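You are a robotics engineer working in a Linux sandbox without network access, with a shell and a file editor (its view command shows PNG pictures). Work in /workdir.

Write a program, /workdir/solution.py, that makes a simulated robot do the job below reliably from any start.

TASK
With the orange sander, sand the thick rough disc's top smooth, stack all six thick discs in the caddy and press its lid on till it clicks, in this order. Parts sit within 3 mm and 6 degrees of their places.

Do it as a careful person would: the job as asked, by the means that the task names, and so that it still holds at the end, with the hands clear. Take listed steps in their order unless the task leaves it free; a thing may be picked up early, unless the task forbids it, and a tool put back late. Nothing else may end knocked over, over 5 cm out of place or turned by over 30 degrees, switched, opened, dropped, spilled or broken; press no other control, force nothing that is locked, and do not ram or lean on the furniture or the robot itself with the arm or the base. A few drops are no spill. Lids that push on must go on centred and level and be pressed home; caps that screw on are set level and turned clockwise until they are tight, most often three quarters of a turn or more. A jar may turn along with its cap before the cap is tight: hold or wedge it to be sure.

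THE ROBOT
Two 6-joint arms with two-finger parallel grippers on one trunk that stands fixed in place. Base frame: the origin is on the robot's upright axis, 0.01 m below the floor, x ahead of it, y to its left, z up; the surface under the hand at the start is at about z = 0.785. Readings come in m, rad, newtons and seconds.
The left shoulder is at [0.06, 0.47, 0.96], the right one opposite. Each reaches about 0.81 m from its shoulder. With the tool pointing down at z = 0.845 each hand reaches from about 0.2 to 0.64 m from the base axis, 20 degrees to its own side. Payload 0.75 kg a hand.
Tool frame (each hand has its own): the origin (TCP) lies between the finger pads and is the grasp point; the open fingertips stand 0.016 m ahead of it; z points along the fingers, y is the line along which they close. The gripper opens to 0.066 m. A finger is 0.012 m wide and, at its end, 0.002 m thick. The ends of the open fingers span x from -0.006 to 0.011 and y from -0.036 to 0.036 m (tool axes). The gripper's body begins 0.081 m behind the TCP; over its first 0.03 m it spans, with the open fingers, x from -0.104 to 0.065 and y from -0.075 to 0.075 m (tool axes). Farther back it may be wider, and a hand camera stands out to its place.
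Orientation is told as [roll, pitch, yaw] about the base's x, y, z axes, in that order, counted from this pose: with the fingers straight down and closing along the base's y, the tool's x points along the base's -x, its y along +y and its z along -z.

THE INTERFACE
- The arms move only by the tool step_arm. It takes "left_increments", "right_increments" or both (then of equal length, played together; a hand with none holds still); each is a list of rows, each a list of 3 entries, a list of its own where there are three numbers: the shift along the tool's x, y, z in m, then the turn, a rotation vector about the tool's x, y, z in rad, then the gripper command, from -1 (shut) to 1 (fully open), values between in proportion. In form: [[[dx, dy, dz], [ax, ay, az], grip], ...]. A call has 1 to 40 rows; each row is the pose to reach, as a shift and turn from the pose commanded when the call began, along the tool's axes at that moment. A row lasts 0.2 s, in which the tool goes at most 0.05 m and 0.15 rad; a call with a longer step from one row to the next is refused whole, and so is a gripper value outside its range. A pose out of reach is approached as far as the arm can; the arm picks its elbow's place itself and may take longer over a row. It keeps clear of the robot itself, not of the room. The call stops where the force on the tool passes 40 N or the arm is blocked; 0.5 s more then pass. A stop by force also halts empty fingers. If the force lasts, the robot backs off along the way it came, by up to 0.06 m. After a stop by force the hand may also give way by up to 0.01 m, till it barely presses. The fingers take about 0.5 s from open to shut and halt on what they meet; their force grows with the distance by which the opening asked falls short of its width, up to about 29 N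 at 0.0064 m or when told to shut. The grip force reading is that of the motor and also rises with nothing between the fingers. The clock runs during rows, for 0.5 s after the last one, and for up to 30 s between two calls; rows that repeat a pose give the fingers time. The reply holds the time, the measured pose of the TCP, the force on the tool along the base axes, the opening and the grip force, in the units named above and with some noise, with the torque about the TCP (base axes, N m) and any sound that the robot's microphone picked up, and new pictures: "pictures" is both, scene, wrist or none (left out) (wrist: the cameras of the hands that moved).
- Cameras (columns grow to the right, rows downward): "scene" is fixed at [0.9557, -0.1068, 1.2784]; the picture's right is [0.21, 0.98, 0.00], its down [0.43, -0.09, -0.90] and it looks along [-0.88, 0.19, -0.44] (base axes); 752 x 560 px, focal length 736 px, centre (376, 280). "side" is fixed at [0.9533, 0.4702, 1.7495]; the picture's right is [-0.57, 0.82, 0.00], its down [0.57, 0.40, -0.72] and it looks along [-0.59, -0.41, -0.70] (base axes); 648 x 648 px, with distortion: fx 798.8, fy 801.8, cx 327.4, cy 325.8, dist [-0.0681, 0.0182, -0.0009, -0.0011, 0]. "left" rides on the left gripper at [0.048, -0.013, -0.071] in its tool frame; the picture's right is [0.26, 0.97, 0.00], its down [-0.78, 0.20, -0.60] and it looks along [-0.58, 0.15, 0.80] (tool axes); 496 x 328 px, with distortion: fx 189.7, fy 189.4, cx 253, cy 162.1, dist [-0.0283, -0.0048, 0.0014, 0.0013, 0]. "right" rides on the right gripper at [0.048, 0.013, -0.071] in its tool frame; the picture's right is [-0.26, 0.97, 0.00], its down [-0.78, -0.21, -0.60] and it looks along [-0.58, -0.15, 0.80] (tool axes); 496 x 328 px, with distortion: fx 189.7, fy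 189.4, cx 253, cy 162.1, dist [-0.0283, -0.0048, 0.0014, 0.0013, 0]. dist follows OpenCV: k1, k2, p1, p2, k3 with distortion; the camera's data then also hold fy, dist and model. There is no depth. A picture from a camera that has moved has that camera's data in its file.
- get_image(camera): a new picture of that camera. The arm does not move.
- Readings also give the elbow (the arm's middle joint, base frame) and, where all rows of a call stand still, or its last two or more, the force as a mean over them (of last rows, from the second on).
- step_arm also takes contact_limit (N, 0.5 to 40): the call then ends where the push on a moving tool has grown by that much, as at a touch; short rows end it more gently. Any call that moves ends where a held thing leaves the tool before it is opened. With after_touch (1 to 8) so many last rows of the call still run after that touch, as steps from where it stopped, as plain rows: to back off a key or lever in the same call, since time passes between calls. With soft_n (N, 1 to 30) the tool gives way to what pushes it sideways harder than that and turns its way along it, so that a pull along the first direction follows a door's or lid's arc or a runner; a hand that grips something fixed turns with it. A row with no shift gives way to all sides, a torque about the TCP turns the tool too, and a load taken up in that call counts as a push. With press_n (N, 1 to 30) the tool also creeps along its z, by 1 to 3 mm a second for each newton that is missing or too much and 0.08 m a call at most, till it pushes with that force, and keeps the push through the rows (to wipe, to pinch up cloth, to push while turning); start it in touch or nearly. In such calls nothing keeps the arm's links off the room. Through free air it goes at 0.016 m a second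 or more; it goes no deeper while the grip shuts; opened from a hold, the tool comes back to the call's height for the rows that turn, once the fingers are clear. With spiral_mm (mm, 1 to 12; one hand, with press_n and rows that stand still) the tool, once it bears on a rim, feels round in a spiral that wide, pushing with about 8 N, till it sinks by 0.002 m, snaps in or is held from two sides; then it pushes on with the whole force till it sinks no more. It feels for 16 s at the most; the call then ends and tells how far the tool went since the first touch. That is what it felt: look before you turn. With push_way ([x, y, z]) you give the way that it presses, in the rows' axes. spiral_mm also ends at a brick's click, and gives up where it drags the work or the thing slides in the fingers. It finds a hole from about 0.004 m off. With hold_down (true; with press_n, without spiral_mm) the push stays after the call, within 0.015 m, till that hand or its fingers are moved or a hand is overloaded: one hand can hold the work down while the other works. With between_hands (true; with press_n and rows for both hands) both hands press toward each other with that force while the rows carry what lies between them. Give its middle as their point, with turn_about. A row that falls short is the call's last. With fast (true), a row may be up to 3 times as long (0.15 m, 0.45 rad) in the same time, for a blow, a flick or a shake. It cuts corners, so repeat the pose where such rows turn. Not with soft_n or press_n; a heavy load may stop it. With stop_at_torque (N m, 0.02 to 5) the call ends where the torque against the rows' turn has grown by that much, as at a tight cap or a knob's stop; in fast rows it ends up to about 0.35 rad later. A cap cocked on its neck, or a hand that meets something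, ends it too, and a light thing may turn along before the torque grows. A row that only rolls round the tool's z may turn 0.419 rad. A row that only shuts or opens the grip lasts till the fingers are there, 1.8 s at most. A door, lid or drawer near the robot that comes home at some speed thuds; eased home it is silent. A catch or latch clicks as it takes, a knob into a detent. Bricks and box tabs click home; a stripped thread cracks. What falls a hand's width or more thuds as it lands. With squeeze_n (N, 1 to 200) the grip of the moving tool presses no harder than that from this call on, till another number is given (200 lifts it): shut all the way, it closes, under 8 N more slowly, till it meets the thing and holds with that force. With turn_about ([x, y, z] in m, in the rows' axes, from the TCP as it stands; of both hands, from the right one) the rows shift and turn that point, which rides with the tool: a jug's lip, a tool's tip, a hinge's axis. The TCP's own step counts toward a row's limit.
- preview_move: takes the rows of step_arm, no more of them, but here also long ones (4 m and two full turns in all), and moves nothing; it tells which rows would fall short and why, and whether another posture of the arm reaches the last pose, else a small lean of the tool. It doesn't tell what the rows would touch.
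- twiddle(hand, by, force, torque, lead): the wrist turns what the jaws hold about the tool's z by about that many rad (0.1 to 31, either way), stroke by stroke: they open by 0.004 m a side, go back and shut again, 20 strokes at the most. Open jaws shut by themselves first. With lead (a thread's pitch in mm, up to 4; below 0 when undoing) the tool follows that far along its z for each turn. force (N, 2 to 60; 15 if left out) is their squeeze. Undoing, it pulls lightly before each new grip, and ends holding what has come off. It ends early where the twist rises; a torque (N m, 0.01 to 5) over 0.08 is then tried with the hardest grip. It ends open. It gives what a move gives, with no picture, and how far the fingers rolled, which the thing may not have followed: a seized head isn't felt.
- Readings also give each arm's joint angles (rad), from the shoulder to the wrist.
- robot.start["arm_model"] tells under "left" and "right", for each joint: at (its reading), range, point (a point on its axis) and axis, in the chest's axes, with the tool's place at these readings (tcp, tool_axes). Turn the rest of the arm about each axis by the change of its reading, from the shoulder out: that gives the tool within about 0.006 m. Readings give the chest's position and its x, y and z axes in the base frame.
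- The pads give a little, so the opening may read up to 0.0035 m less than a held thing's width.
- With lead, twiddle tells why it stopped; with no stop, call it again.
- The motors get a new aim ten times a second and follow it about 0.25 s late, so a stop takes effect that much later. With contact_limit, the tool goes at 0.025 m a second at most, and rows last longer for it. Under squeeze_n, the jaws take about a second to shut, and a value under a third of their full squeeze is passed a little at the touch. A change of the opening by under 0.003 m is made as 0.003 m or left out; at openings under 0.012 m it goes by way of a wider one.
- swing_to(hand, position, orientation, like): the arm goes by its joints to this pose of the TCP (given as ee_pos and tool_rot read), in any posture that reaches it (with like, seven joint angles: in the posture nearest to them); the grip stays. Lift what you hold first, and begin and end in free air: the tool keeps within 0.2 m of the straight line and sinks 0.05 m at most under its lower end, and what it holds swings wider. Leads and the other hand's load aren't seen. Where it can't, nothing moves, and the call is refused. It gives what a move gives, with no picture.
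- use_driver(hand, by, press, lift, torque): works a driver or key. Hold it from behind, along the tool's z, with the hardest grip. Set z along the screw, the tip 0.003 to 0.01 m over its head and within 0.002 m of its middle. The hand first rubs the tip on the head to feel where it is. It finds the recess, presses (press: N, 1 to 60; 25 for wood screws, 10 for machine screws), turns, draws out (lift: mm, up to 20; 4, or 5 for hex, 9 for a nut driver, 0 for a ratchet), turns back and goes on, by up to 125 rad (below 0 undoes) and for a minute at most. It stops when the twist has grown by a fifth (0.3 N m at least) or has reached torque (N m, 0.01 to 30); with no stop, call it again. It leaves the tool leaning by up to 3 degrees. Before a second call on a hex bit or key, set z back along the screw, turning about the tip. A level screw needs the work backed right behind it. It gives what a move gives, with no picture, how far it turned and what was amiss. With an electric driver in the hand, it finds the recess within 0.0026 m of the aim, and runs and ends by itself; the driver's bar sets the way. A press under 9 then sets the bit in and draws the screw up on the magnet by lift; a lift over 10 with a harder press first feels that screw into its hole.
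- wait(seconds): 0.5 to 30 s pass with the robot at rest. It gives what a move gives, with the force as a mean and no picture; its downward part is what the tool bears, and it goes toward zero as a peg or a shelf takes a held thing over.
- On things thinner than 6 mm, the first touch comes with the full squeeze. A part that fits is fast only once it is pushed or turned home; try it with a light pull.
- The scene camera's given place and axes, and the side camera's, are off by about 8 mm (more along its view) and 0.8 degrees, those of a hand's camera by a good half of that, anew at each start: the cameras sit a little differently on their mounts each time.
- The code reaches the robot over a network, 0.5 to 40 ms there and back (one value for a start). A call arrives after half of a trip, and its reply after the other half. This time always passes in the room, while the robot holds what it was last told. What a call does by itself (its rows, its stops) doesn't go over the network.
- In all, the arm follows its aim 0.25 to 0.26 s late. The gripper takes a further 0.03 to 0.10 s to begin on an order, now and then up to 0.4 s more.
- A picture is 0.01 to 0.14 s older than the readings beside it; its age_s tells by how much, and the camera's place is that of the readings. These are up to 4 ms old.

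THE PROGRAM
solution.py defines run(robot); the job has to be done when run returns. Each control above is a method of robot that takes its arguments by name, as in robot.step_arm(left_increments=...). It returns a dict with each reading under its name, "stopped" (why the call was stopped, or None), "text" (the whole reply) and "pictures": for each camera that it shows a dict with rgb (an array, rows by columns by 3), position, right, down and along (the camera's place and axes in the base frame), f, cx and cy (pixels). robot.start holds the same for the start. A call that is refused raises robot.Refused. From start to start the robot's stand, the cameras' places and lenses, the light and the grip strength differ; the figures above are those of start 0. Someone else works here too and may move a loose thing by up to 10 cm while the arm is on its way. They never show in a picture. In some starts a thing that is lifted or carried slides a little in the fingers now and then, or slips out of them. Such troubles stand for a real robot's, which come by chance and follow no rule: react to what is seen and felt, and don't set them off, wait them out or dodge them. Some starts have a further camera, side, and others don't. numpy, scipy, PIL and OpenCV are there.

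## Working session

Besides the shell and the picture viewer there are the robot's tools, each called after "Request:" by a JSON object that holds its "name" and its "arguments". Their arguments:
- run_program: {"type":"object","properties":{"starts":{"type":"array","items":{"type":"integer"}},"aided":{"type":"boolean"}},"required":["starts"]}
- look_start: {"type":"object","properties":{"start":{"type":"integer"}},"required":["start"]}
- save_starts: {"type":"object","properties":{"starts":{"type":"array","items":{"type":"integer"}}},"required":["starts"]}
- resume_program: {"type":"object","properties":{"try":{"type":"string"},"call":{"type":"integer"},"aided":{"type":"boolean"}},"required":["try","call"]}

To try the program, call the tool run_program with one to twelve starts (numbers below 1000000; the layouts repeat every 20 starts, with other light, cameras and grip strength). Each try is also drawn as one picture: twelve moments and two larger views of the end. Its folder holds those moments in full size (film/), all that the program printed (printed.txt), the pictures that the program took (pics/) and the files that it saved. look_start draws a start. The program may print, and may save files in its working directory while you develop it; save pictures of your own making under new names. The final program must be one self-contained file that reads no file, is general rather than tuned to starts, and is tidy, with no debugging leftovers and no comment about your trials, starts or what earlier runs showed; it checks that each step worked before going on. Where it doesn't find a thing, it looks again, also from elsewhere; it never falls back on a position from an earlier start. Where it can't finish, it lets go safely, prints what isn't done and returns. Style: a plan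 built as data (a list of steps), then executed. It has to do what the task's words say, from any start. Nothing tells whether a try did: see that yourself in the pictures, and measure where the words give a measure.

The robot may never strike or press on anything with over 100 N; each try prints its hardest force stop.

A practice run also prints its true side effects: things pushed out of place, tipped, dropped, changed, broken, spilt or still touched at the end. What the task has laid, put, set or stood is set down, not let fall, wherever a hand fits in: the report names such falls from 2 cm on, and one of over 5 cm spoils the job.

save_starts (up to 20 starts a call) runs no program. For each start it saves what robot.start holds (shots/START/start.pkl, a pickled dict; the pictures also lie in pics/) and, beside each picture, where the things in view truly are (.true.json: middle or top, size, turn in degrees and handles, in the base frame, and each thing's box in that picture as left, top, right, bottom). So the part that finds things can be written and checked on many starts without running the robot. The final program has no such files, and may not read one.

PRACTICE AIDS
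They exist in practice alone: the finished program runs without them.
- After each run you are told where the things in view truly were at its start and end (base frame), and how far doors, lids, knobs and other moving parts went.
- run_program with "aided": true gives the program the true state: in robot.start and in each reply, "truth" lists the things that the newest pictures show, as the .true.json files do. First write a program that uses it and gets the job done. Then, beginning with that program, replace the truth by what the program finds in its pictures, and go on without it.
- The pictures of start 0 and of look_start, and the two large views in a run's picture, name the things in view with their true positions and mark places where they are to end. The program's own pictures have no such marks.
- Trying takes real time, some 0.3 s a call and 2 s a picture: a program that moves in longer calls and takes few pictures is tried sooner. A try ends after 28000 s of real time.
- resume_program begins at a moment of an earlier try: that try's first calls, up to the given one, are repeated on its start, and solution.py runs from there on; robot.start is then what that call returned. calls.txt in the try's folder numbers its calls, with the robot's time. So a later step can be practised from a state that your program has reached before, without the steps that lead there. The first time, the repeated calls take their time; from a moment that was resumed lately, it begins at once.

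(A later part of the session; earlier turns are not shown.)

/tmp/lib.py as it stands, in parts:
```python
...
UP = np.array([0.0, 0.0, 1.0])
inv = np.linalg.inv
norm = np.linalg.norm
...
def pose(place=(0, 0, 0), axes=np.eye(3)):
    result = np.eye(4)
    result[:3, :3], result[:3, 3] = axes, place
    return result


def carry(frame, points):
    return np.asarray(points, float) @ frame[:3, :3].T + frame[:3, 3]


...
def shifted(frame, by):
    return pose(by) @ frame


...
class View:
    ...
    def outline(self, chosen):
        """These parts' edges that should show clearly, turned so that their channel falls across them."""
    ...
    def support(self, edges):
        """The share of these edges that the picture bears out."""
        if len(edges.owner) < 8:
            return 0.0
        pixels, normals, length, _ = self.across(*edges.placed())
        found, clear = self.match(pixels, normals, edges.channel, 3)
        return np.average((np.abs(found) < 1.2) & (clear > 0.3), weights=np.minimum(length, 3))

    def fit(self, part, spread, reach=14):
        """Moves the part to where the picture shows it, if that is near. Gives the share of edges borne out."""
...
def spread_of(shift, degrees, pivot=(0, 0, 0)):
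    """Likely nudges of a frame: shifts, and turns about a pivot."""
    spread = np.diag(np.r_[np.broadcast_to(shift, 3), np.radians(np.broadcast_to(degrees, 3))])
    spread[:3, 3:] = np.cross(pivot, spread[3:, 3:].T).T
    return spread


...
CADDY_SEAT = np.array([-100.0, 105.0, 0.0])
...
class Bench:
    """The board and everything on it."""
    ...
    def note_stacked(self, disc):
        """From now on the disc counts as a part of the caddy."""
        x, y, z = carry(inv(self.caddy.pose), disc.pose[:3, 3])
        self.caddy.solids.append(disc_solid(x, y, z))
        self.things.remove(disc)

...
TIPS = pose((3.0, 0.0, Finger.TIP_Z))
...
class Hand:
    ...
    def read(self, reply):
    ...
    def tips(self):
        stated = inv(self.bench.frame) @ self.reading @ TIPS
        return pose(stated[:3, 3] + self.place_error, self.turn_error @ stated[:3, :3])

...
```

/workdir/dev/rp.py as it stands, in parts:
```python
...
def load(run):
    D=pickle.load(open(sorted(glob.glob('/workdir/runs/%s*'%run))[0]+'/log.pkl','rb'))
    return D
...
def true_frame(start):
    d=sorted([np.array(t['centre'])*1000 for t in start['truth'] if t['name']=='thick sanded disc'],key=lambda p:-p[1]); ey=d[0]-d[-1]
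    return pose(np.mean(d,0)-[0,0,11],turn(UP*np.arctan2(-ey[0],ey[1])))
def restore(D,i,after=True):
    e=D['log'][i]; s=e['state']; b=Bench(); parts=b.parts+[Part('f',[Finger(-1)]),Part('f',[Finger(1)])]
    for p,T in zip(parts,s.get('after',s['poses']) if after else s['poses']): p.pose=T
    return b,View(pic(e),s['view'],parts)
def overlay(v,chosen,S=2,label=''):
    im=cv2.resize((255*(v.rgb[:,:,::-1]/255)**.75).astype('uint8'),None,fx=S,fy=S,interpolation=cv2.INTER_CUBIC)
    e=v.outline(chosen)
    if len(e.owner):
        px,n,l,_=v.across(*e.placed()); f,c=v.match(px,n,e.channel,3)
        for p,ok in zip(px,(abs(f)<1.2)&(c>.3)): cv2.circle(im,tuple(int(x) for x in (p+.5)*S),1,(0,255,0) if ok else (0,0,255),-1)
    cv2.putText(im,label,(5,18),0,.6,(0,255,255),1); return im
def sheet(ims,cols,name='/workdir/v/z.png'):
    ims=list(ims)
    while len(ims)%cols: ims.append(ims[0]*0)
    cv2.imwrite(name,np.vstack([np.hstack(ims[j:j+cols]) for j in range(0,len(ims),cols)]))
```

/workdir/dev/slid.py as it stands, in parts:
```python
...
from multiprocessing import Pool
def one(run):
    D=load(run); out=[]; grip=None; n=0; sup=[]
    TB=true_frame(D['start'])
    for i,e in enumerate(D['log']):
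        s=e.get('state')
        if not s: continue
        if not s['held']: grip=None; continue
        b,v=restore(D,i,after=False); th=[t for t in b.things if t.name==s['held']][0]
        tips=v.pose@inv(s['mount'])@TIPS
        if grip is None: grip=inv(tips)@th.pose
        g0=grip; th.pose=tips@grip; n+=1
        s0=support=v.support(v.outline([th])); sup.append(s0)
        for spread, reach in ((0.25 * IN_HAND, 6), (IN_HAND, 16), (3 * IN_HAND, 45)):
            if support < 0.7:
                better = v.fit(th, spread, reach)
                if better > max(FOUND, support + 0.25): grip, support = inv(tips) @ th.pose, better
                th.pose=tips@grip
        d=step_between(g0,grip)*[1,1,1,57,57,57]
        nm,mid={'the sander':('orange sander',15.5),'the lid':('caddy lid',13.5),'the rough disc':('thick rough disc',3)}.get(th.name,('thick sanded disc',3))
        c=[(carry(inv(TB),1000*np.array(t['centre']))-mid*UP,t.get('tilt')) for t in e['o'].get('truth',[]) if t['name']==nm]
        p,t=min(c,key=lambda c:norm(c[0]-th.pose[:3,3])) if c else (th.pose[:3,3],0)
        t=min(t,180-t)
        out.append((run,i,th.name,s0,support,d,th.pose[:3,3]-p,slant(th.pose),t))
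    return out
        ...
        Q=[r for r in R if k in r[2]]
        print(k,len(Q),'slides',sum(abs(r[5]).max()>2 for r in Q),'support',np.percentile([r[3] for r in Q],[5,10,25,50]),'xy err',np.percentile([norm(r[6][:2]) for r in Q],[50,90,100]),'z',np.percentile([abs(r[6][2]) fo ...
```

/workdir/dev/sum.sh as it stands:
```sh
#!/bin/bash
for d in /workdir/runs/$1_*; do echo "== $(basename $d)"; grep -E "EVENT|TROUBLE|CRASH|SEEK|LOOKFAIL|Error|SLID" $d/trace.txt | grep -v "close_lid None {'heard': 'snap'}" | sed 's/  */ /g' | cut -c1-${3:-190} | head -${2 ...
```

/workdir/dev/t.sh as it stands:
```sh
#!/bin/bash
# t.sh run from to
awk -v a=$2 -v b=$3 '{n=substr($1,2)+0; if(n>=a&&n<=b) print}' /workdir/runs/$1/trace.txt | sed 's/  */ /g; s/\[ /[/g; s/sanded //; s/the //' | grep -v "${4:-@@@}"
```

Request:
{"name": "run_program", "arguments": {"starts": [105,108,109,112,114,116,117,119], "aided": true}}

```text
start 105: the program ran to its end; ended at 265 s after 134 calls; force stops 0; side effects: none; picture: runs/015_start105/film.png
truly, at the start (base frame, m): orange sander middle [0.313, -0.257, 0.808], turned -93.0 degrees; thick rough disc middle [0.321, -0.117, 0.807], turned -93.0 degrees; thick sanded disc middle [0.432, 0.072, 0.803], turned -93.0 degrees; thick sanded disc middle [0.428, -0.008, 0.803], turned -56.0 degrees; thick sanded disc middle [0.423, -0.088, 0.803], turned -19.0 degrees; thick sanded disc middle [0.419, -0.168, 0.803], turned 18.0 degrees; thick sanded disc middle [0.414, -0.247, 0.803], turned 55.0 degrees; caddy lid middle [0.334, 0.118, 0.806], turned -93.0 degrees; disc caddy middle [0.329, 0.023, 0.816], turned -93.0 degrees; sanding board middle [0.365, -0.084, 0.791], turned -93.0 degrees; cordless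 drill middle [0.39, 0.265, 0.814], turned -93.0 degrees; drill direction switch middle [0.433, 0.269, 0.815], slid to 0.003 (shut -0.003, open 0.003); sanded wooden disc middle [0.518, -0.025, 0.783], turned -93.0 degrees; drill trigger middle [0.421, 0.292, 0.811], slid to -0.0 (shut 0.0, open 0.008); sanded wooden disc middle [0.527, -0.007, 0.779], turned -93.0 degrees; small tape roll middle [0.521, 0.177, 0.783], turned -93.0 degrees
truly, at the end (base frame, m): orange sander middle [0.314, -0.258, 0.808], turned -93.0 degrees; thick rough disc middle [0.329, 0.022, 0.8], turned -100.0 degrees; thick sanded disc middle [0.329, 0.022, 0.83], turned -89.0 degrees; thick sanded disc middle [0.328, 0.021, 0.824], turned -51.0 degrees; thick sanded disc middle [0.329, 0.022, 0.818], turned -14.0 degrees; thick sanded disc middle [0.329, 0.022, 0.812], turned 22.0 degrees; thick sanded disc middle [0.328, 0.021, 0.806], turned 57.0 degrees; caddy lid middle [0.328, 0.022, 0.848], turned -97.0 degrees; white tape strip middle [0.449, -0.45, 0.855], turned -25.0 degrees; wooden key fob middle [0.416, -0.472, 0.839], turned -76.0 degrees; narrow-taped wooden blank middle [0.452, -0.458, 0.852], turned -91.0 degrees; drill battery middle [0.298, 0.3, 0.81], turned -93.0 degrees; wooden blank middle [0.458, -0.469, 0.846], turned -53.0 degrees; wooden blank middle [0.451, -0.419, 0.829], turned 6.0 degrees; wooden blank middle [0.439, -0.419, 0.82], turned 93.0 degrees; wooden blank middle [0.467, -0.464, 0.847], turned -20.0 degrees
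truly, parts that move: drill direction switch slides from -3 (shut) to 3 (open) mm: 3 at the start, 3 to 3 on the way, 3 at the end; drill trigger slides from 0 (shut) to 8 (open) mm: -0 at the start, -0 to -0 on the way, -0 at the end; black cash book cover turns from 0 (shut) to 175 (open) degrees: -0 at the start, -0 to -0 on the way, -0 at the end
Done.

start 108: the program ran to its end; ended at 259 s after 128 calls; force stops 0; side effects: none; picture: runs/015_start108/film.png
truly, at the start (base frame, m): orange sander middle [0.377, -0.225, 0.798], turned -87.0 degrees; thick rough disc middle [0.369, -0.085, 0.798], turned -87.0 degrees; thick sanded disc middle [0.458, 0.116, 0.794], turned -87.0 degrees; thick sanded disc middle [0.462, 0.036, 0.794], turned -50.0 degrees; thick sanded disc middle [0.467, -0.044, 0.794], turned -13.0 degrees; thick sanded disc middle [0.472, -0.124, 0.794], turned 24.0 degrees; thick sanded disc middle [0.476, -0.204, 0.794], turned 61.0 degrees; caddy lid middle [0.356, 0.15, 0.796], turned -87.0 degrees; disc caddy middle [0.361, 0.055, 0.807], turned -87.0 degrees; sanding board middle [0.409, -0.047, 0.782], turned -87.0 degrees; cordless drill middle [0.394, 0.302, 0.804], turned -87.0 degrees; drill battery middle [0.299, 0.327, 0.801], turned -87.0 degrees; drill direction switch middle [0.436, 0.312, 0.805], slid to 0.003 (shut -0.003, open 0.003); drill trigger middle [0.422, 0.333, 0.802], slid to -0.0 (shut 0.0, open 0.008); drill speed slider middle [0.497, 0.312, 0.803], slid to 0.0 (shut 0.0, open 0.01); small tape roll middle [0.534, 0.23, 0.774], turned -87.0 degrees
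truly, at the end (base frame, m): orange sander middle [0.378, -0.225, 0.798], turned -87.0 degrees; thick rough disc middle [0.359, 0.054, 0.791], turned -93.0 degrees; thick sanded disc middle [0.36, 0.053, 0.821], turned -87.0 degrees; thick sanded disc middle [0.36, 0.054, 0.815], turned -49.0 degrees; thick sanded disc middle [0.36, 0.054, 0.809], turned -12.0 degrees; thick sanded disc middle [0.36, 0.054, 0.803], turned 27.0 degrees; thick sanded disc middle [0.36, 0.054, 0.797], turned 61.0 degrees; caddy lid middle [0.36, 0.054, 0.839], turned -87.0 degrees; drill battery middle [0.299, 0.327, 0.801], turned -87.0 degrees; drill trigger middle [0.422, 0.333, 0.802], slid to -0.0 (shut 0.0, open 0.008); black cash book cover middle [0.366, 0.358, 0.772], turned to -0.0 degrees (shut 0.0, open 175.0); cordless drill middle [0.394, 0.302, 0.804], turned -87.0 degrees; black cash book middle [0.367, 0.356, 0.769], turned -86.0 degrees; drill direction switch middle [0.436, 0.312, 0.805], slid to 0.003 (shut -0.003, open 0.003); wooden key fob middle [0.504, -0.426, 0.83], turned -70.0 degrees; chuck sleeve middle [0.474, 0.383, 0.802], turned to 0.0 degrees (shut 0.0, open 180.0)
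truly, parts that move: drill direction switch slides from -3 (shut) to 3 (open) mm: 3 at the start, 3 to 3 on the way, 3 at the end; drill trigger slides from 0 (shut) to 8 (open) mm: -0 at the start, -0 to -0 on the way, -0 at the end; drill speed slider slides from 0 (shut) to 10 (open) mm: 0 at the start, 0 to 0 on the way, 0 at the end; black cash book cover turns from 0 (shut) to 175 (open) degrees: -0 at the start, -0 to -0 on the way, -0 at the end; chuck sleeve turns from 0 (shut) to 180 (open) degrees: 0 at the start, 0 to 0 on the way, 0 at the end
Done.

start 109: the program ran to its end; ended at 299 s after 160 calls; force stops 0; side effects: none; picture: runs/015_start109/film.png
truly, at the start (base frame, m): orange sander middle [0.299, -0.175, 0.804], turned -89.0 degrees; thick rough disc middle [0.297, -0.035, 0.803], turned -89.0 degrees; thick sanded disc middle [0.394, 0.161, 0.799], turned -89.0 degrees; thick sanded disc middle [0.395, 0.082, 0.799], turned -52.0 degrees; thick sanded disc middle [0.396, 0.002, 0.799], turned -15.0 degrees; thick sanded disc middle [0.398, -0.078, 0.799], turned 22.0 degrees; thick sanded disc middle [0.399, -0.158, 0.799], turned 59.0 degrees; caddy lid middle [0.293, 0.2, 0.802], turned -89.0 degrees; sanding board middle [0.338, 0.001, 0.787], turned -89.0 degrees; wooden blank middle [0.448, -0.327, 0.825], turned 10.0 degrees; white tape strip middle [0.448, -0.358, 0.851], turned -21.0 degrees; wooden blank middle [0.491, -0.135, 0.772], turned -69.0 degrees; disc caddy middle [0.295, 0.105, 0.812], turned -89.0 degrees; narrow-taped wooden blank middle [0.452, -0.365, 0.847], turned -87.0 degrees; folded sandpaper middle [0.511, -0.183, 0.78], its own corners [[0.474, -0.164, 0.77], [0.476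, -0.172, 0.801], [0.538, -0.158, 0.801], [0.536, -0.15, 0.77]], 53% lying open; wooden key fob middle [0.417, -0.382, 0.835], turned -72.0 degrees
truly, at the end (base frame, m): orange sander middle [0.298, -0.173, 0.804], turned -89.0 degrees; thick rough disc middle [0.294, 0.107, 0.796], turned -95.0 degrees; thick sanded disc middle [0.294, 0.108, 0.826], turned -92.0 degrees; thick sanded disc middle [0.294, 0.108, 0.82], turned -53.0 degrees; thick sanded disc middle [0.294, 0.107, 0.814], turned -17.0 degrees; thick sanded disc middle [0.294, 0.107, 0.808], turned 14.0 degrees; thick sanded disc middle [0.295, 0.107, 0.802], turned 51.0 degrees; caddy lid middle [0.294, 0.107, 0.844], turned -90.0 degrees; wooden key fob middle [0.417, -0.382, 0.835], turned -72.0 degrees; white tape strip middle [0.448, -0.358, 0.851], turned -21.0 degrees; drill battery middle [0.244, 0.38, 0.806], turned -89.0 degrees; drill trigger middle [0.367, 0.38, 0.807], slid to -0.0 (shut 0.0, open 0.008); narrow-taped wooden blank middle [0.452, -0.365, 0.847], turned -87.0 degrees; cordless drill middle [0.339, 0.351, 0.809], turned -89.0 degrees; drill direction switch middle [0.381, 0.358, 0.81], slid to 0.003 (shut -0.003, open 0.003); wooden blank middle [0.458, -0.377, 0.842], turned -49.0 degrees
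truly, parts that move: drill trigger slides from 0 (shut) to 8 (open) mm: -0 at the start, -0 to -0 on the way, -0 at the end; drill direction switch slides from -3 (shut) to 3 (open) mm: 3 at the start, 3 to 3 on the way, 3 at the end; drill speed slider slides from 0 (shut) to 10 (open) mm: 0 at the start, 0 to 0 on the way, 0 at the end
Done.

start 112: the program ran to its end; ended at 345 s after 186 calls; force stops 0; side effects: none; picture: runs/015_start112/film.png
truly, at the start (base frame, m): orange sander middle [0.33, -0.161, 0.818], turned -95.0 degrees; thick rough disc middle [0.343, -0.022, 0.818], turned -95.0 degrees; thick sanded disc middle [0.46, 0.163, 0.814], turned -95.0 degrees; thick sanded disc middle [0.453, 0.084, 0.814], turned -58.0 degrees; thick sanded disc middle [0.446, 0.004, 0.814], turned -21.0 degrees; thick sanded disc middle [0.439, -0.076, 0.814], turned 16.0 degrees; thick sanded disc middle [0.431, -0.155, 0.814], turned 53.0 degrees; caddy lid middle [0.365, 0.212, 0.816], turned -95.0 degrees; disc caddy middle [0.356, 0.118, 0.827], turned -95.0 degrees; cordless drill middle [0.426, 0.357, 0.824], turned -95.0 degrees; drill direction switch middle [0.469, 0.36, 0.825], slid to 0.003 (shut -0.003, open 0.003); sanding board middle [0.388, 0.009, 0.801], turned -95.0 degrees; drill trigger middle [0.458, 0.383, 0.821], slid to -0.0 (shut 0.0, open 0.008); drill battery middle [0.335, 0.396, 0.82], turned -95.0 degrees; small tape roll middle [0.553, 0.265, 0.794], turned -95.0 degrees; drill speed slider middle [0.529, 0.352, 0.822], slid to 0.0 (shut 0.0, open 0.01)
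truly, at the end (base frame, m): orange sander middle [0.33, -0.161, 0.818], turned -95.0 degrees; thick rough disc middle [0.357, 0.117, 0.81], turned -108.0 degrees; thick sanded disc middle [0.356, 0.118, 0.84], turned -101.0 degrees; thick sanded disc middle [0.356, 0.118, 0.834], turned -63.0 degrees; thick sanded disc middle [0.356, 0.118, 0.828], turned -26.0 degrees; thick sanded disc middle [0.356, 0.117, 0.822], turned 9.0 degrees; thick sanded disc middle [0.357, 0.117, 0.816], turned 41.0 degrees; caddy lid middle [0.356, 0.118, 0.858], turned -100.0 degrees; drill battery middle [0.335, 0.396, 0.82], turned -95.0 degrees; white tape strip middle [0.459, -0.359, 0.866], turned -27.0 degrees; narrow-taped wooden blank middle [0.462, -0.367, 0.862], turned -93.0 degrees; wooden blank middle [0.467, -0.379, 0.856], turned -55.0 degrees; wooden blank middle [0.476, -0.373, 0.857], turned -22.0 degrees; cordless drill middle [0.426, 0.357, 0.824], turned -95.0 degrees; wooden blank middle [0.488, -0.376, 0.855], turned 43.0 degrees; wooden blank middle [0.46, -0.381, 0.827], turned 115.0 degrees
truly, parts that move: drill direction switch slides from -3 (shut) to 3 (open) mm: 3 at the start, 3 to 3 on the way, 3 at the end; drill trigger slides from 0 (shut) to 8 (open) mm: -0 at the start, -0 to -0 on the way, -0 at the end; drill speed slider slides from 0 (shut) to 10 (open) mm: 0 at the start, 0 to 0 on the way, 0 at the end; black cash book cover turns from 0 (shut) to 175 (open) degrees: -0 at the start, -0 to -0 on the way, -0 at the end; drill torque collar turns from 0 (shut) to 288 (open) degrees: 288 at the start, 288 to 288 on the way, 288 at the end; patterned exercise book cover turns from 0 (shut) to 175 (open) degrees: -0 at the start, -0 to -0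 on the way, -0 at the end
Done.

start 114: the program ran to its end; ended at 326 s after 170 calls; force stops 0; side effects: none; picture: runs/015_start114/film.png
truly, at the start (base frame, m): orange sander middle [0.348, -0.176, 0.812], turned -94.0 degrees; thick rough disc middle [0.358, -0.036, 0.812], turned -94.0 degrees; thick sanded disc middle [0.471, 0.152, 0.808], turned -94.0 degrees; thick sanded disc middle [0.466, 0.072, 0.808], turned -57.0 degrees; thick sanded disc middle [0.46, -0.008, 0.808], turned -20.0 degrees; thick sanded disc middle [0.455, -0.088, 0.808], turned 17.0 degrees; thick sanded disc middle [0.449, -0.168, 0.808], turned 54.0 degrees; caddy lid middle [0.374, 0.198, 0.81], turned -94.0 degrees; disc caddy middle [0.368, 0.104, 0.821], turned -94.0 degrees; cordless drill middle [0.432, 0.345, 0.818], turned -94.0 degrees; drill battery middle [0.341, 0.382, 0.815], turned -94.0 degrees; drill direction switch middle [0.475, 0.349, 0.819], slid to 0.003 (shut -0.003, open 0.003); drill trigger middle [0.463, 0.371, 0.816], slid to -0.0 (shut 0.0, open 0.008); drill speed slider middle [0.535, 0.342, 0.817], slid to 0.0 (shut 0.0, open 0.01); black cash book cover middle [0.411, 0.403, 0.786], turned to -0.0 degrees (shut 0.0, open 175.0); black cash book middle [0.411, 0.402, 0.783], turned -93.0 degrees
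truly, at the end (base frame, m): orange sander middle [0.347, -0.174, 0.812], turned -94.0 degrees; thick rough disc middle [0.368, 0.106, 0.805], turned -97.0 degrees; thick sanded disc middle [0.368, 0.106, 0.835], turned -95.0 degrees; thick sanded disc middle [0.368, 0.106, 0.829], turned -58.0 degrees; thick sanded disc middle [0.368, 0.105, 0.823], turned -22.0 degrees; thick sanded disc middle [0.368, 0.105, 0.817], turned 14.0 degrees; thick sanded disc middle [0.368, 0.105, 0.811], turned 53.0 degrees; caddy lid middle [0.367, 0.105, 0.853], turned -95.0 degrees; drill battery middle [0.341, 0.382, 0.815], turned -94.0 degrees; wooden key fob middle [0.448, -0.392, 0.844], turned -77.0 degrees; white tape strip middle [0.481, -0.37, 0.86], turned -26.0 degrees; narrow-taped wooden blank middle [0.484, -0.378, 0.856], turned -92.0 degrees; wooden blank middle [0.49, -0.39, 0.85], turned -53.0 degrees; shrink-wrapped fob pack middle [0.442, -0.392, 0.811], turned -91.0 degrees; wooden blank middle [0.499, -0.384, 0.851], turned -21.0 degrees; cordless drill middle [0.432, 0.345, 0.818], turned -94.0 degrees
truly, parts that move: drill direction switch slides from -3 (shut) to 3 (open) mm: 3 at the start, 3 to 3 on the way, 3 at the end; drill trigger slides from 0 (shut) to 8 (open) mm: -0 at the start, -0 to -0 on the way, -0 at the end; drill speed slider slides from 0 (shut) to 10 (open) mm: 0 at the start, 0 to 0 on the way, 0 at the end; black cash book cover turns from 0 (shut) to 175 (open) degrees: -0 at the start, -0 to -0 on the way, -0 at the end
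Done.

start 116: the program ran to its end; ended at 344 s after 176 calls; force stops 0; side effects: none; picture: runs/015_start116/film.png
truly, at the start (base frame, m): orange sander middle [0.337, -0.147, 0.805], turned -94.0 degrees; thick rough disc middle [0.347, -0.007, 0.804], turned -94.0 degrees; thick sanded disc middle [0.461, 0.18, 0.8], turned -94.0 degrees; thick sanded disc middle [0.455, 0.1, 0.8], turned -57.0 degrees; thick sanded disc middle [0.449, 0.02, 0.8], turned -20.0 degrees; thick sanded disc middle [0.443, -0.059, 0.8], turned 17.0 degrees; thick sanded disc middle [0.437, -0.139, 0.8], turned 54.0 degrees; caddy lid middle [0.365, 0.227, 0.803], turned -94.0 degrees; sanding board middle [0.392, 0.025, 0.788], turned -94.0 degrees; disc caddy middle [0.358, 0.133, 0.813], turned -94.0 degrees; wooden blank middle [0.532, -0.124, 0.773], turned -74.0 degrees; folded sandpaper middle [0.547, -0.173, 0.781], its own corners [[0.512, -0.152, 0.772], [0.513, -0.16, 0.803], [0.576, -0.151, 0.803], [0.575, -0.143, 0.772]], 53% lying open; wooden blank middle [0.471, -0.312, 0.826], turned 5.0 degrees; sanded wooden disc middle [0.543, 0.051, 0.776], turned -94.0 degrees; sanded wooden disc middle [0.561, 0.027, 0.777], turned -95.0 degrees; sanded wooden disc middle [0.538, 0.068, 0.773], turned -94.0 degrees
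truly, at the end (base frame, m): orange sander middle [0.358, -0.169, 0.805], turned -94.0 degrees; thick rough disc middle [0.358, 0.134, 0.797], turned -94.0 degrees; thick sanded disc middle [0.357, 0.134, 0.827], turned -102.0 degrees; thick sanded disc middle [0.357, 0.134, 0.821], turned -60.0 degrees; thick sanded disc middle [0.357, 0.134, 0.815], turned -25.0 degrees; thick sanded disc middle [0.358, 0.134, 0.809], turned 11.0 degrees; thick sanded disc middle [0.358, 0.134, 0.803], turned 51.0 degrees; caddy lid middle [0.357, 0.134, 0.845], turned -97.0 degrees; drill battery middle [0.332, 0.411, 0.807], turned -94.0 degrees; white tape strip middle [0.468, -0.342, 0.852], turned -26.0 degrees; narrow-taped wooden blank middle [0.471, -0.35, 0.849], turned -92.0 degrees; wooden blank middle [0.477, -0.362, 0.843], turned -54.0 degrees; shrink-wrapped fob pack middle [0.429, -0.363, 0.804], turned -92.0 degrees; cordless drill middle [0.423, 0.373, 0.811], turned -94.0 degrees; wooden blank middle [0.486, -0.356, 0.843], turned -21.0 degrees; wooden blank middle [0.498, -0.359, 0.842], turned 44.0 degrees
truly, parts that move: black cash book cover turns from 0 (shut) to 175 (open) degrees: -0 at the start, -0 to -0 on the way, -0 at the end; drill direction switch slides from -3 (shut) to 3 (open) mm: 3 at the start, 3 to 3 on the way, 3 at the end
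Trying to stack the rough disc in the caddy: the rough disc has caught on the caddy
Done.

start 117: the program ran to its end; ended at 329 s after 178 calls; force stops 0; side effects: none; picture: runs/015_start117/film.png
truly, at the start (base frame, m): orange sander middle [0.373, -0.188, 0.808], turned -85.0 degrees; thick rough disc middle [0.361, -0.048, 0.807], turned -85.0 degrees; thick sanded disc middle [0.445, 0.154, 0.803], turned -85.0 degrees; thick sanded disc middle [0.451, 0.075, 0.803], turned -48.0 degrees; thick sanded disc middle [0.458, -0.005, 0.803], turned -11.0 degrees; thick sanded disc middle [0.465, -0.085, 0.803], turned 26.0 degrees; thick sanded disc middle [0.471, -0.165, 0.803], turned 63.0 degrees; caddy lid middle [0.342, 0.186, 0.806], turned -85.0 degrees; sanding board middle [0.4, -0.01, 0.791], turned -85.0 degrees; disc caddy middle [0.35, 0.091, 0.816], turned -85.0 degrees; wooden blank middle [0.562, -0.134, 0.776], turned -65.0 degrees; wooden blank middle [0.532, -0.33, 0.829], turned 14.0 degrees; wooden blank middle [0.53, -0.33, 0.82], turned -23.0 degrees; folded sandpaper middle [0.585, -0.181, 0.785], its own corners [[0.547, -0.165, 0.775], [0.549, -0.173, 0.806], [0.61, -0.155, 0.806], [0.608, -0.147, 0.775]], 53% lying open; white tape strip middle [0.534, -0.36, 0.855], turned -17.0 degrees; sanded wooden disc middle [0.545, 0.04, 0.779], turned -85.0 degrees
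truly, at the end (base frame, m): orange sander middle [0.372, -0.188, 0.808], turned -85.0 degrees; thick rough disc middle [0.348, 0.093, 0.8], turned -75.0 degrees; thick sanded disc middle [0.348, 0.093, 0.83], turned -85.0 degrees; thick sanded disc middle [0.348, 0.092, 0.824], turned -48.0 degrees; thick sanded disc middle [0.347, 0.092, 0.818], turned -10.0 degrees; thick sanded disc middle [0.347, 0.092, 0.812], turned 27.0 degrees; thick sanded disc middle [0.348, 0.092, 0.806], turned 62.0 degrees; caddy lid middle [0.348, 0.093, 0.848], turned -82.0 degrees; drill battery middle [0.28, 0.362, 0.81], turned -85.0 degrees; drill trigger middle [0.403, 0.37, 0.811], slid to -0.0 (shut 0.0, open 0.008); cordless drill middle [0.376, 0.339, 0.814], turned -85.0 degrees; drill direction switch middle [0.418, 0.35, 0.815], slid to 0.003 (shut -0.003, open 0.003); black cash book cover middle [0.347, 0.394, 0.782], turned to -0.0 degrees (shut 0.0, open 175.0); black cash book middle [0.347, 0.392, 0.779], turned -85.0 degrees; drill torque collar middle [0.452, 0.392, 0.812], turned to 288.0 degrees (shut 0.0, open 288.0); chuck sleeve middle [0.454, 0.422, 0.812], turned to 0.0 degrees (shut 0.0, open 180.0)
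truly, parts that move: drill trigger slides from 0 (shut) to 8 (open) mm: -0 at the start, -0 to -0 on the way, -0 at the end; drill direction switch slides from -3 (shut) to 3 (open) mm: 3 at the start, 3 to 3 on the way, 3 at the end; black cash book cover turns from 0 (shut) to 175 (open) degrees: -0 at the start, -0 to -0 on the way, -0 at the end; drill torque collar turns from 0 (shut) to 288 (open) degrees: 288 at the start, 288 to 288 on the way, 288 at the end; chuck sleeve turns from 0 (shut) to 180 (open) degrees: 0 at the start, 0 to 0 on the way, 0 at the end; drill speed slider slides from 0 (shut) to 10 (open) mm: 0 at the start, 0 to 0 on the way, 0 at the end
Done.

start 119: the program ran to its end; ended at 291 s after 150 calls; force stops 0; side effects: none; picture: runs/015_start119/film.png
truly, at the start (base frame, m): orange sander middle [0.361, -0.133, 0.815], turned -85.0 degrees; thick rough disc middle [0.35, 0.006, 0.814], turned -85.0 degrees; thick sanded disc middle [0.434, 0.209, 0.81], turned -85.0 degrees; thick sanded disc middle [0.44, 0.129, 0.81], turned -48.0 degrees; thick sanded disc middle [0.447, 0.049, 0.81], turned -11.0 degrees; thick sanded disc middle [0.453, -0.03, 0.81], turned 26.0 degrees; thick sanded disc middle [0.46, -0.11, 0.81], turned 63.0 degrees; caddy lid middle [0.331, 0.241, 0.813], turned -85.0 degrees; sanding board middle [0.389, 0.045, 0.798], turned -85.0 degrees; cordless drill middle [0.366, 0.394, 0.821], turned -85.0 degrees; drill direction switch middle [0.408, 0.404, 0.822], slid to 0.003 (shut -0.003, open 0.003); drill trigger middle [0.393, 0.425, 0.818], slid to -0.0 (shut 0.0, open 0.008); disc caddy middle [0.339, 0.146, 0.823], turned -85.0 degrees; drill speed slider middle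 [0.469, 0.406, 0.819], slid to 0.0 (shut 0.0, open 0.01); drill battery middle [0.27, 0.417, 0.817], turned -85.0 degrees; drill torque collar middle [0.441, 0.446, 0.819], turned to 288.0 degrees (shut 0.0, open 288.0)
truly, at the end (base frame, m): orange sander middle [0.361, -0.133, 0.815], turned -85.0 degrees; thick rough disc middle [0.338, 0.147, 0.807], turned -90.0 degrees; thick sanded disc middle [0.337, 0.147, 0.837], turned -87.0 degrees; thick sanded disc middle [0.337, 0.147, 0.831], turned -47.0 degrees; thick sanded disc middle [0.338, 0.147, 0.825], turned -9.0 degrees; thick sanded disc middle [0.338, 0.146, 0.819], turned -3.0 degrees; thick sanded disc middle [0.338, 0.146, 0.813], turned 64.0 degrees; caddy lid middle [0.338, 0.147, 0.855], turned -84.0 degrees; drill battery middle [0.27, 0.417, 0.817], turned -85.0 degrees; cordless drill middle [0.366, 0.394, 0.821], turned -85.0 degrees; drill trigger middle [0.393, 0.425, 0.818], slid to -0.0 (shut 0.0, open 0.008); drill direction switch middle [0.408, 0.404, 0.822], slid to 0.003 (shut -0.003, open 0.003); black cash book cover middle [0.337, 0.449, 0.789], turned to -0.0 degrees (shut 0.0, open 175.0); black cash book middle [0.337, 0.447, 0.786], turned -85.0 degrees; drill torque collar middle [0.441, 0.446, 0.819], turned to 288.0 degrees (shut 0.0, open 288.0); chuck sleeve middle [0.444, 0.477, 0.819], turned to 0.0 degrees (shut 0.0, open 180.0)
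truly, parts that move: drill direction switch slides from -3 (shut) to 3 (open) mm: 3 at the start, 3 to 3 on the way, 3 at the end; drill trigger slides from 0 (shut) to 8 (open) mm: -0 at the start, -0 to -0 on the way, -0 at the end; drill speed slider slides from 0 (shut) to 10 (open) mm: 0 at the start, 0 to 0 on the way, 0 at the end; drill torque collar turns from 0 (shut) to 288 (open) degrees: 288 at the start, 288 to 288 on the way, 288 at the end; black cash book cover turns from 0 (shut) to 175 (open) degrees: -0 at the start, -0 to -0 on the way, -0 at the end; chuck sleeve turns from 0 (shut) to 180 (open) degrees: 0 at the start, 0 to 0 on the way, 0 at the end
Done.
```

```bash
cd /workdir && dev/sum.sh 015 14 170
```

```text
== 015_start105
== 015_start108
#111 held [-98.9 105.0 56.3] slant 1 T[-99.3 103.7 56.5] t1 SLID [-0.0 0.2 -4.1 1.2 0.0 0.0]
== 015_start109
== 015_start112
#11 held [-100.0 -33.5 54.0] slant 0 T[-100.1 -34.2 53.5] t1 SLID [ 0.0 0.2 -5.2 0.1 0.2 -0.1]
#137 held [-100.7 106.5 47.6] slant 2 T[-100.8 105.3 45.0] t1 SLID [-0.2 2.0 -4.2 0.8 0.0 -0.0]
#140 held [-97.8 101.1 45.3] slant 10 T[-97.4 101.6 45.0] t10 SLID [ 0.2 -3.0 -2.6 -9.5 -0.9 -0.1]
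#162 SEEK the lid True [-85.9 172.8 1.1] slant 1 T[-85.9 172.9 -0.5] t0 0.1s
== 015_start114
#68 held [-101.3 107.5 46.4] slant 2 T[-101.9 108.3 46.0] t0 SLID [ 0.2 0.8 0.3 -2.9 0.2 0.0]
#71 held [-100.3 104.4 38.2] slant 4 T[-100.7 105.3 38.0] t2 SLID [-0.3 -0.7 0.0 4.0 -1.3 -0.6]
== 015_start116
#39 held [-101.2 107.6 51.1] slant 4 T[-101.2 105.3 49.0] t179 SLID [ 0.6 1.3 0.1 1.2 2.3 -0.1]
#41 TROUBLE stack/move the rough disc has caught on the caddy
#44 held [-115.8 35.7 54.0] slant 4 T[-116.1 37.0 56.0] t178 SLID [-0.1 -3.0 -3.9 -4.1 -2.4 0.0]
#99 held [-114.7 32.7 52.0] slant 2 T[-114.8 33.1 53.0] t1 SLID [-0.3 0.2 -5.7 -1.1 -1.0 0.2]
== 015_start117
== 015_start119
#22 held [ -95.8 -177.4 58.1] slant 0 T[ -95.5 -177.2 58.5] t0 SLID [ 0.1 -0.1 -3.5 -0.1 0.1 0.0]
```

```bash
cd /workdir/dev && ./t.sh 015_start116 36 44 | cut -c1-150; ./t.sh 015_start112 135 146 caddy | cut -c1-150; cat > tr.py <<'EOF'
from rp import *
D=load(sys.argv[1]); TB=true_frame(D['start']); last=None
for i,e in enumerate(D['log']):
    for t in e['o'].get('truth',[]):
        if t['name']==sys.argv[2]:
            p=carry(inv(TB),1000*np.array(t['centre']))
            if last is None or norm(p-last)>float(sys.argv[3]): print(i,e['tag'],p.round(1),t.get('tilt')); last=p
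EOF
python3 tr.py 015_start116 'orange sander' 12
```

```text
#36 stack/bring_to_caddy/fetch/pick/home_in/move l tips [-99.7 -34.4 30.8] corr [0.2 0.2 -0.1] F [-0.1 -0.4 0.8] op 66.0 
#36 fit rough disc 0.88 [-99.9 -34.7 12.0] [-0.0 -0.0 0.0] T[-99.7 -35.0 12.0] t180
#37 stack/bring_to_caddy/fetch/pick/home_in/move l tips [-99.4 -34.8 8.4] corr [0.1 -0.0 0.5] F [1.1 -0.8 1.3] op 66.0 
#37 fit rough disc 0.90 [-99.9 -34.6 12.0] [-0.0 -0.0 0.0] T[-99.7 -35.0 12.0] t180
#38 stack/bring_to_caddy/fetch/pick l tips [-99.7 -34.2 7.5] corr [-0.1 0.2 -0.4] F [1.2 -1.2 0.4] op 48.5 
#38 fit rough disc 0.80 [-99.9 -34.6 12.0] [-0.0 0.0 -0.0] T[-98.7 -34.9 12.0] t180
#39 stack/bring_to_caddy/fetch/carry_over/travel/move l tips [-101.7 106.8 46.5] corr [-0.7 -1.6 0.3] F [0.0 -0.2 0.1] op 48.5 
#39 fit rough disc 0.61 [-101.7 107.1 50.6] [1.1 -1.3 0.1] T[-101.2 105.3 49.0] t179
#39 fit rough disc 0.71 [-101.4 107.7 51.3] [1.4 -2.1 0.1] T[-101.2 105.3 49.0] t179
#39 fit rough disc 0.77 [-101.2 107.6 51.1] [3.4 -1.7 0.0] T[-101.2 105.3 49.0] t179
#39 held [-101.2 107.6 51.1] slant 4 T[-101.2 105.3 49.0] t179 SLID [0.6 1.3 0.1 1.2 2.3 -0.1]
#39 stack/bring_to_caddy/fetch/carry_over/travel/move l tips [-101.7 106.7 46.5] corr [-0.0 -0.0 -0.0] F [0.0 -0.2 0.1] op 48.5 
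#39 fit caddy 0.94 [-100.2 105.2 -0.0] [-0.0 -0.0 -1.8] T[-100.2 105.4 0.0] t0
#40 stack/home_in/move l tips [-100.2 103.8 48.8] corr [0.2 -0.0 -0.9] F [2.4 -2.5 -0.3] op 48.5 
#40 fit rough disc 0.52 [-99.9 104.8 53.3] [0.1 0.2 -2.0] T[-100.0 103.4 51.0] t178
#40 fit rough disc 0.57 [-99.9 104.8 53.3] [0.1 0.2 -2.0] T[-100.0 103.4 51.0] t178
#40 fit rough disc 0.71 [-100.3 102.2 50.0] [-2.5 3.0 -1.9] T[-100.0 103.4 51.0] t178
#40 fit caddy 0.93 [-100.1 105.2 -0.0] [0.0 0.0 -2.8] T[-100.2 105.4 0.0] t0
#40 held [-99.9 104.8 53.3] slant 0 T[-100.0 103.4 51.0] t178 
#41 stack/move l tips [-99.3 100.8 46.0] corr [-0.2 -0.0 0.3] F [-1.1 1.2 8.8] op 48.5 
#41 fit rough disc 0.51 [-99.1 101.8 50.5] [-0.5 0.6 -3.1] T[-99.7 99.4 48.0] t177
#41 fit rough disc 0.56 [-99.1 101.8 50.5] [-0.5 0.6 -3.1] T[-99.7 99.4 48.0] t177
#41 fit rough disc 0.72 [-99.4 99.0 47.2] [-2.7 3.5 -3.0] T[-99.7 99.4 48.0] t177
#41 fit caddy 0.69 [-100.1 104.7 -0.0] [-0.0 -0.0 -3.1] T[-100.1 104.4 2.0] t3
#41 held [-99.1 101.8 50.5] slant 1 T[-99.7 99.4 48.0] t177 
#41 TROUBLE stack/move rough disc has caught on the caddy
#43 recover/watch l tips [-104.9 107.5 52.8] corr [0.0 0.0 0.0] F [0.3 0.5 -2.7] op 48.5 
#43 fit rough disc 0.58 [-104.5 108.3 57.4] [1.6 -1.7 -3.1] T[-105.2 106.0 55.0] t180
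#43 fit rough disc 0.62 [-104.5 109.6 58.1] [2.0 0.8 -3.1] T[-105.2 106.0 55.0] t180
#43 fit rough disc 0.66 [-104.5 109.4 57.5] [3.5 2.2 -3.5] T[-105.2 106.0 55.0] t180
#43 held [-104.5 108.3 57.4] slant 2 T[-105.2 106.0 55.0] t180 
#44 recover/set_down/carry_over/travel/move l tips [-115.8 37.8 53.3] corr [1.0 1.1 -0.5] F [-1.4 2.0 0.8] op 48.5 
#44 fit rough disc 0.56 [-115.5 38.7 57.9] [-0.1 -0.5 -3.4] T[-116.1 37.0 56.0] t178
#44 fit rough disc 0.72 [-115.8 36.7 55.8] [-0.3 0.3 -3.4] T[-116.1 37.0 56.0] t178
#44 fit rough disc 0.92 [-115.8 35.7 54.0] [-2.2 3.7 -3.4] T[-116.1 37.0 56.0] t178
#44 held [-115.8 35.7 54.0] slant 4 T[-116.1 37.0 56.0] t178 SLID [-0.1 -3.0 -3.9 -4.1 -2.4 0.0]
#135 fit disc 2 0.78 [-0.1 79.7 8.0] [-0.0 0.0 0.0] T[-0.1 80.3 8.0] t0
#136 fit disc 2 0.77 [-0.6 79.9 8.0] [-0.0 0.0 0.0] T[-1.1 80.2 8.0] t0
#137 fit disc 2 0.31 [-100.8 104.5 51.8] [-0.2 -1.0 -4.7] T[-100.8 105.3 45.0] t1
#137 fit disc 2 0.77 [-100.7 106.5 47.6] [-0.2 -1.8 -4.7] T[-100.8 105.3 45.0] t1
#137 fit disc 2 0.80 [-101.0 104.1 43.7] [-1.1 2.8 -4.7] T[-100.8 105.3 45.0] t1
#137 held [-100.7 106.5 47.6] slant 2 T[-100.8 105.3 45.0] t1 SLID [-0.2 2.0 -4.2 0.8 0.0 -0.0]
#138 stack/home_in/move l tips [-99.2 102.7 48.3] corr [0.5 1.0 -0.4] F [2.1 -3.3 -1.8] op 48.4 
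#138 held [-99.2 105.2 47.4] slant 0 T[-99.6 103.4 45.0] t1 
#139 stack/home_in/move l tips [-97.4 100.9 52.7] corr [-0.3 -0.5 -0.0] F [0.0 -0.1 -2.5] op 48.4 
#139 fit disc 2 0.56 [-97.4 103.4 51.8] [-0.1 0.3 -5.8] T[-97.4 101.6 49.0] t1
#139 fit disc 2 0.77 [-97.4 101.8 50.2] [-0.2 -0.2 -5.8] T[-97.4 101.6 49.0] t1
#139 fit disc 2 0.73 [-97.6 101.0 48.8] [-1.1 2.2 -5.8] T[-97.4 101.6 49.0] t1
#139 held [-97.4 103.4 51.8] slant 0 T[-97.4 101.6 49.0] t1 
#140 stack/home_in/move l tips [-97.8 101.6 48.8] corr [-0.1 -0.1 0.2] F [1.6 -1.1 6.0] op 48.4 
#140 fit disc 2 0.52 [-97.7 104.1 47.9] [-0.5 0.3 -6.5] T[-97.4 101.6 45.0] t10
#140 fit disc 2 0.75 [-97.8 101.8 46.8] [0.1 5.9 -6.5] T[-97.4 101.6 45.0] t10
#140 fit disc 2 0.86 [-97.8 101.1 45.3] [-0.4 9.8 -6.5] T[-97.4 101.6 45.0] t10
#140 held [-97.8 101.1 45.3] slant 10 T[-97.4 101.6 45.0] t10 SLID [0.2 -3.0 -2.6 -9.5 -0.9 -0.1]
#141 stack/home_in/move l tips [-99.3 103.5 53.4] corr [-0.1 -0.2 -0.1] F [-2.3 3.7 -0.7] op 48.4 
#141 held [-99.4 103.6 50.0] slant 1 T[-99.7 104.4 50.0] t1 
#142 stack/home_in/move l tips [-100.4 104.3 50.5] corr [0.0 0.2 0.2] F [0.7 -1.8 0.3] op 48.4 
#142 held [-100.5 104.4 47.0] slant 0 T[-100.7 104.3 47.0] t1 
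#143 stack/home_in/move l tips [-98.8 104.1 52.7] corr [0.2 0.2 -0.2] F [-2.3 3.9 -0.5] op 48.4 
#143 held [-98.8 104.2 49.3] slant 0 T[-98.7 104.5 49.0] t1 
#144 stack/home_in/move l tips [-98.8 105.3 52.5] corr [0.1 -0.1 -0.0] F [-0.6 0.3 0.8] op 48.4 
#144 held [-98.9 105.4 49.0] slant 0 T[-98.8 105.5 49.0] t1 
#145 stack/home_in/move l tips [-101.4 104.5 51.4] corr [-0.4 0.1 0.1] F [0.6 1.0 1.5] op 48.4 
#145 held [-101.5 104.6 48.0] slant 0 T[-101.8 105.2 48.0] t1 
#146 stack/home_in/move l tips [-99.3 104.0 51.6] corr [0.0 -0.1 -0.1] F [-2.4 2.1 0.1] op 48.4 
#146 held [-99.4 104.1 48.1] slant 0 T[-99.7 104.4 48.0] t1 
0 find_board [ -99.1 -175.3   16. ] 0
13 sand/fetch/carry_over/travel/move [-101.7  -35.1   78. ] 1
14 sand/home_in/move [-98.6 -35.9  38. ] 1
23 sand/rise/move [-102.3  -39.2   55. ] 2
24 put_sander_back/set_down/carry_over/travel/move [ -98.2 -174.3   75. ] 0
25 put_sander_back/set_down/home_in/move [ -99.1 -176.3   23. ] 0
78 stack/bring_to_caddy/fetch/pick/home_in/move [ -76.5 -195.7   16. ] 0
```

```bash
cd /workdir/dev && python3 - <<'EOF'
s=open('slid.py').read()
i=s.index("        for spread, reach in"); j=s.index("        d=step_between")
s=s[:i]+'''        piv=max(3,th.hold+5)*UP
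        for spread, reach, margin in ((spread_of((P[0],P[0],3),P[0]),20,P[1]),(spread_of((.3,.4,3),(5,.3,.5),piv),25,P[2]),(spread_of((1.5,6,5),(12,2,4),piv),45,P[3])):
            if support+margin<1:
                better = v.fit(th, spread, reach)
                if better > max(P[4], support + margin): grip, support = inv(tips) @ th.pose, better
                th.pose=tips@grip
'''+s[j:]
s=s.replace("def one(run):","import os; P=eval(os.environ['P'])\ndef one(run):").replace("[50,90,100]","[50,90,98,100]")
s=s.replace("b,v=restore(D,i,after=False);","b,v=restore(D,i,after=False);")
open('slid.py','w').write(s)
s=open('rp.py').read()
s=s.replace("b=Bench(); parts=","""b=Bench()
    for k,d in enumerate([b.rough,*b.sanded[::-1]][:12-len(s['poses'])]): d.pose=pose(CADDY_SEAT+(5+6*k)*UP); b.note_stacked(d)
    parts=""")
open('rp.py','w').write(s)
EOF
export OMP_NUM_THREADS=1; time V=1 P="[.15,.06,.2,.25,.66]" python3 slid.py 015 013 012 | sed 's/  */ /g'
```

```text
015_start108:21 the sander s 0.54>0.87 d [-0.1 1. -1. 3. -0.1 -0.3] err [-0.5 1. -0.2] slant 1 true 0
015_start108:38 the rough disc s 0.29>0.70 d [-0.1 2.3 -1.4 6.7 0.1 -0. ] err [ 0.8 -1.4 -1.3] slant 7 true 1
015_start109:44 the rough disc s 0.62>0.82 d [ 0.1 -0.1 -0.6 -2.1 -0.1 -0. ] err [ 0.6 -1.6 -1.1] slant 2 true 1
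015_start112:11 the sander s 0.28>0.97 d [ 0. 0.1 -5.2 0. 0. -0. ] err [0.1 0.7 0.5] slant 0 true 1
015_start112:114 sanded disc 4 s 0.10>0.68 d [ 0.1 -0.2 1.4 -5.9 -0. 0. ] err [ 0.2 -0.2 1.4] slant 5 true 10
015_start112:140 sanded disc 2 s 0.30>0.85 d [ 0.2 -2.9 -2.5 -9.5 -0.7 -0.1] err [-0.4 -0.4 0.3] slant 10 true 10
015_start114:68 sanded disc 5 s 0.65>0.92 d [ 0.2 0.8 0.2 -3.4 0.8 -0.1] err [ 0.6 -0.7 0.4] slant 3 true 0
015_start116:44 the rough disc s 0.57>0.91 d [-0.1 -3.1 -4. -4.2 -2.3 -0. ] err [ 0.3 -1.3 -2.1] slant 4 true 2
015_start116:99 sanded disc 4 s 0.09>0.66 d [-0.1 0.1 -5.6 -0. -0. -0. ] err [-0.1 -0.3 -1. ] slant 0 true 1
015_start119:22 the sander s 0.32>0.95 d [ 0.1 -0. -4.5 -0. 0. 0. ] err [-0.2 -0.2 -0.5] slant 0 true 0
013_start13:24 the sander s 0.33>0.93 d [ 0. -0. -3.6 -0. 0. 0.1] err [-0. -0. -0.] slant 2 true 1
013_start13:46 the rough disc s 0.19>0.72 d [ 0.1 -0.2 -2.6 -4. 0. 0. ] err [-0.6 -1.9 -0.7] slant 4 true 2
013_start18:25 the sander s 0.69>0.91 d [ 0.4 -0.7 1.4 -2.6 -0.1 -0.3] err [-0.4 -0.4 -0.1] slant 1 true 0
013_start3:58 sanded disc 5 s 0.20>0.68 d [-0.3 -0.3 -0.1 -6.8 -0.1 -0. ] err [ 0.9 2.2 -1.1] slant 3 true 1
013_start7:22 the sander s 0.73>0.95 d [ 0.1 -0.8 0.6 -2.2 -0. -0.2] err [ 0.2 0.1 -0.1] slant 1 true 0
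012_start1:57 the rough disc s 0.54>0.85 d [-0.1 0.4 -0.4 -3.9 -0. -0. ] err [-0.1 -0.8 -0.9] slant 0 true 1
012_start1:172 sanded disc 1 s 0.72>0.96 d [-0.1 0.1 -0.3 -2.7 -0. -0. ] err [ 1.1 -1.1 -0.7] slant 2 true 4
012_start1:186 sanded disc 1 s 0.51>0.77 d [-0.2 0.7 -0.6 -3.9 -0. -0. ] err [ 1.6 -1. -1.3] slant 4 true 1
012_start1:190 sanded disc 1 s 0.66>0.86 d [-0.1 -0.4 0.7 3.4 -0. 0. ] err [ 0.4 -0.4 -0.6] slant 2 true 3
012_start4:23 the sander s 0.17>0.96 d [ 0. 0.1 -5.8 0.1 0. 0. ] err [ 0.3 -0. 0.1] slant 1 true 0
012_start4:83 sanded disc 5 s 0.34>0.94 d [-0. -0.8 -0.6 -8.9 -0.1 -0. ] err [-0.5 -0.2 -0.7] slant 1 true 2
012_start4:174 sanded disc 1 s 0.78>0.98 d [ 0. -0. -0.8 -2.3 -0. 0. ] err [ 0.6 0.2 -0.8] slant 3 true 1
012_start4:182 sanded disc 1 s 0.65>0.91 d [-0. -0.3 0.4 2.6 0. -0. ] err [ 0.4 -0.3 -0. ] slant 4 true 3
012_start7:11 the sander s 0.16>0.94 d [-0. -0. -5.8 -0. 0. -0. ] err [-0.6 0.1 0.6] slant 1 true 1
012_start7:97 sanded disc 5 s 0.62>0.96 d [-0. 0.2 -0.5 -3.3 -0. -0. ] err [ 1.4 1.7 -0.4] slant 3 true 0
012_start7:133 sanded disc 3 s 0.52>0.75 d [-0. -0.2 -0.1 -2.8 -0. -0. ] err [ 1.5 0.8 -0.1] slant 4 true 4
012_start7:178 sanded disc 2 s 0.43>0.86 d [-0.1 -0.2 -0.2 -3.9 -0.1 -0. ] err [ 0.9 1.4 -0.6] slant 3 true 5
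012_start7:212 sanded disc 1 s 0.57>0.82 d [-0.1 -0. -0.8 -3.7 -0. -0. ] err [ 1. 0.5 -2. ] slant 4 true 0
012_start7:229 sanded disc 1 s 0.43>0.86 d [-0.6 1.5 0.4 -4.7 -1.4 0.5] err [ 0.1 2.1 -0.5] slant 2 true 8
disc 919 slides 21 support [0.56 0.64 0.71 0.78] xy err [0.98 1.95 2.4 3.08] z [0.45 1.12 1.75 3.04] slant [0.4 1.29 3.36 6.46]
sander 231 slides 8 support [0.54 0.69 0.8 0.9 ] xy err [0.7 1.27 1.85 3. ] z [0.6 1.34 1.7 1.84] slant [0.46 1.52 2.57 2.92]
lid 116 slides 0 support [0.72 0.73 0.78 0.87] xy err [1.1 2.01 2.59 2.61] z [0.43 0.98 1.42 1.66] slant [0.32 1.3 1.87 1.92]
real	0m21.404s
user	0m35.534s
sys	0m1.408s
```

```bash
cd /workdir/dev && cat > hz.py <<'EOF'
from rp import *
ims=[]
for a in sys.argv[1:]:
    r,i,dz=a.split(':'); D=load(r); b,v=restore(D,int(i),after=False); s=D['log'][int(i)]['state']
    th=min(b.things,key=lambda t:norm(t.pose[:3,3]-(v.pose@inv(s['mount'])@TIPS)[:3,3])); p=th.pose
    o=[]
    for z in np.arange(-8,2.1,1): th.pose=shifted(p,z*UP); o.append(v.support(v.outline([th])))
    print(a,np.array(o))
    th.pose=shifted(p,float(dz)*UP)
    im=overlay(v,[th],3,a)[240:600,520:980].copy(); cv2.putText(im,a,(5,18),0,.6,(0,255,255),1); ims.append(im)
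sheet(ims,3)
EOF
python3 hz.py 015_start116:38:0 015_start116:39:-2 015_start116:99:-5 015_start112:137:-7 015_start114:68:0 015_start108:38:0
```

```text
015_start116:38:0 [0.09 0.21 0.23 0.24 0.28 0.32 0.46 0.8  0.8  0.56 0.29]
015_start116:39:-2 [0.23 0.27 0.37 0.36 0.3  0.25 0.3  0.58 0.78 0.64 0.35]
015_start116:99:-5 [0.24 0.43 0.66 0.49 0.08 0.05 0.07 0.06 0.09 0.1  0.07]
015_start112:137:-7 [0.14 0.14 0.14 0.21 0.17 0.18 0.44 0.59 0.64 0.49 0.44]
015_start114:68:0 [0.2  0.24 0.19 0.23 0.24 0.22 0.24 0.53 0.65 0.6  0.25]
015_start108:38:0 [0.   0.   0.55 0.69 0.27 0.24 0.22 0.11 0.29 0.27 0.09]
```

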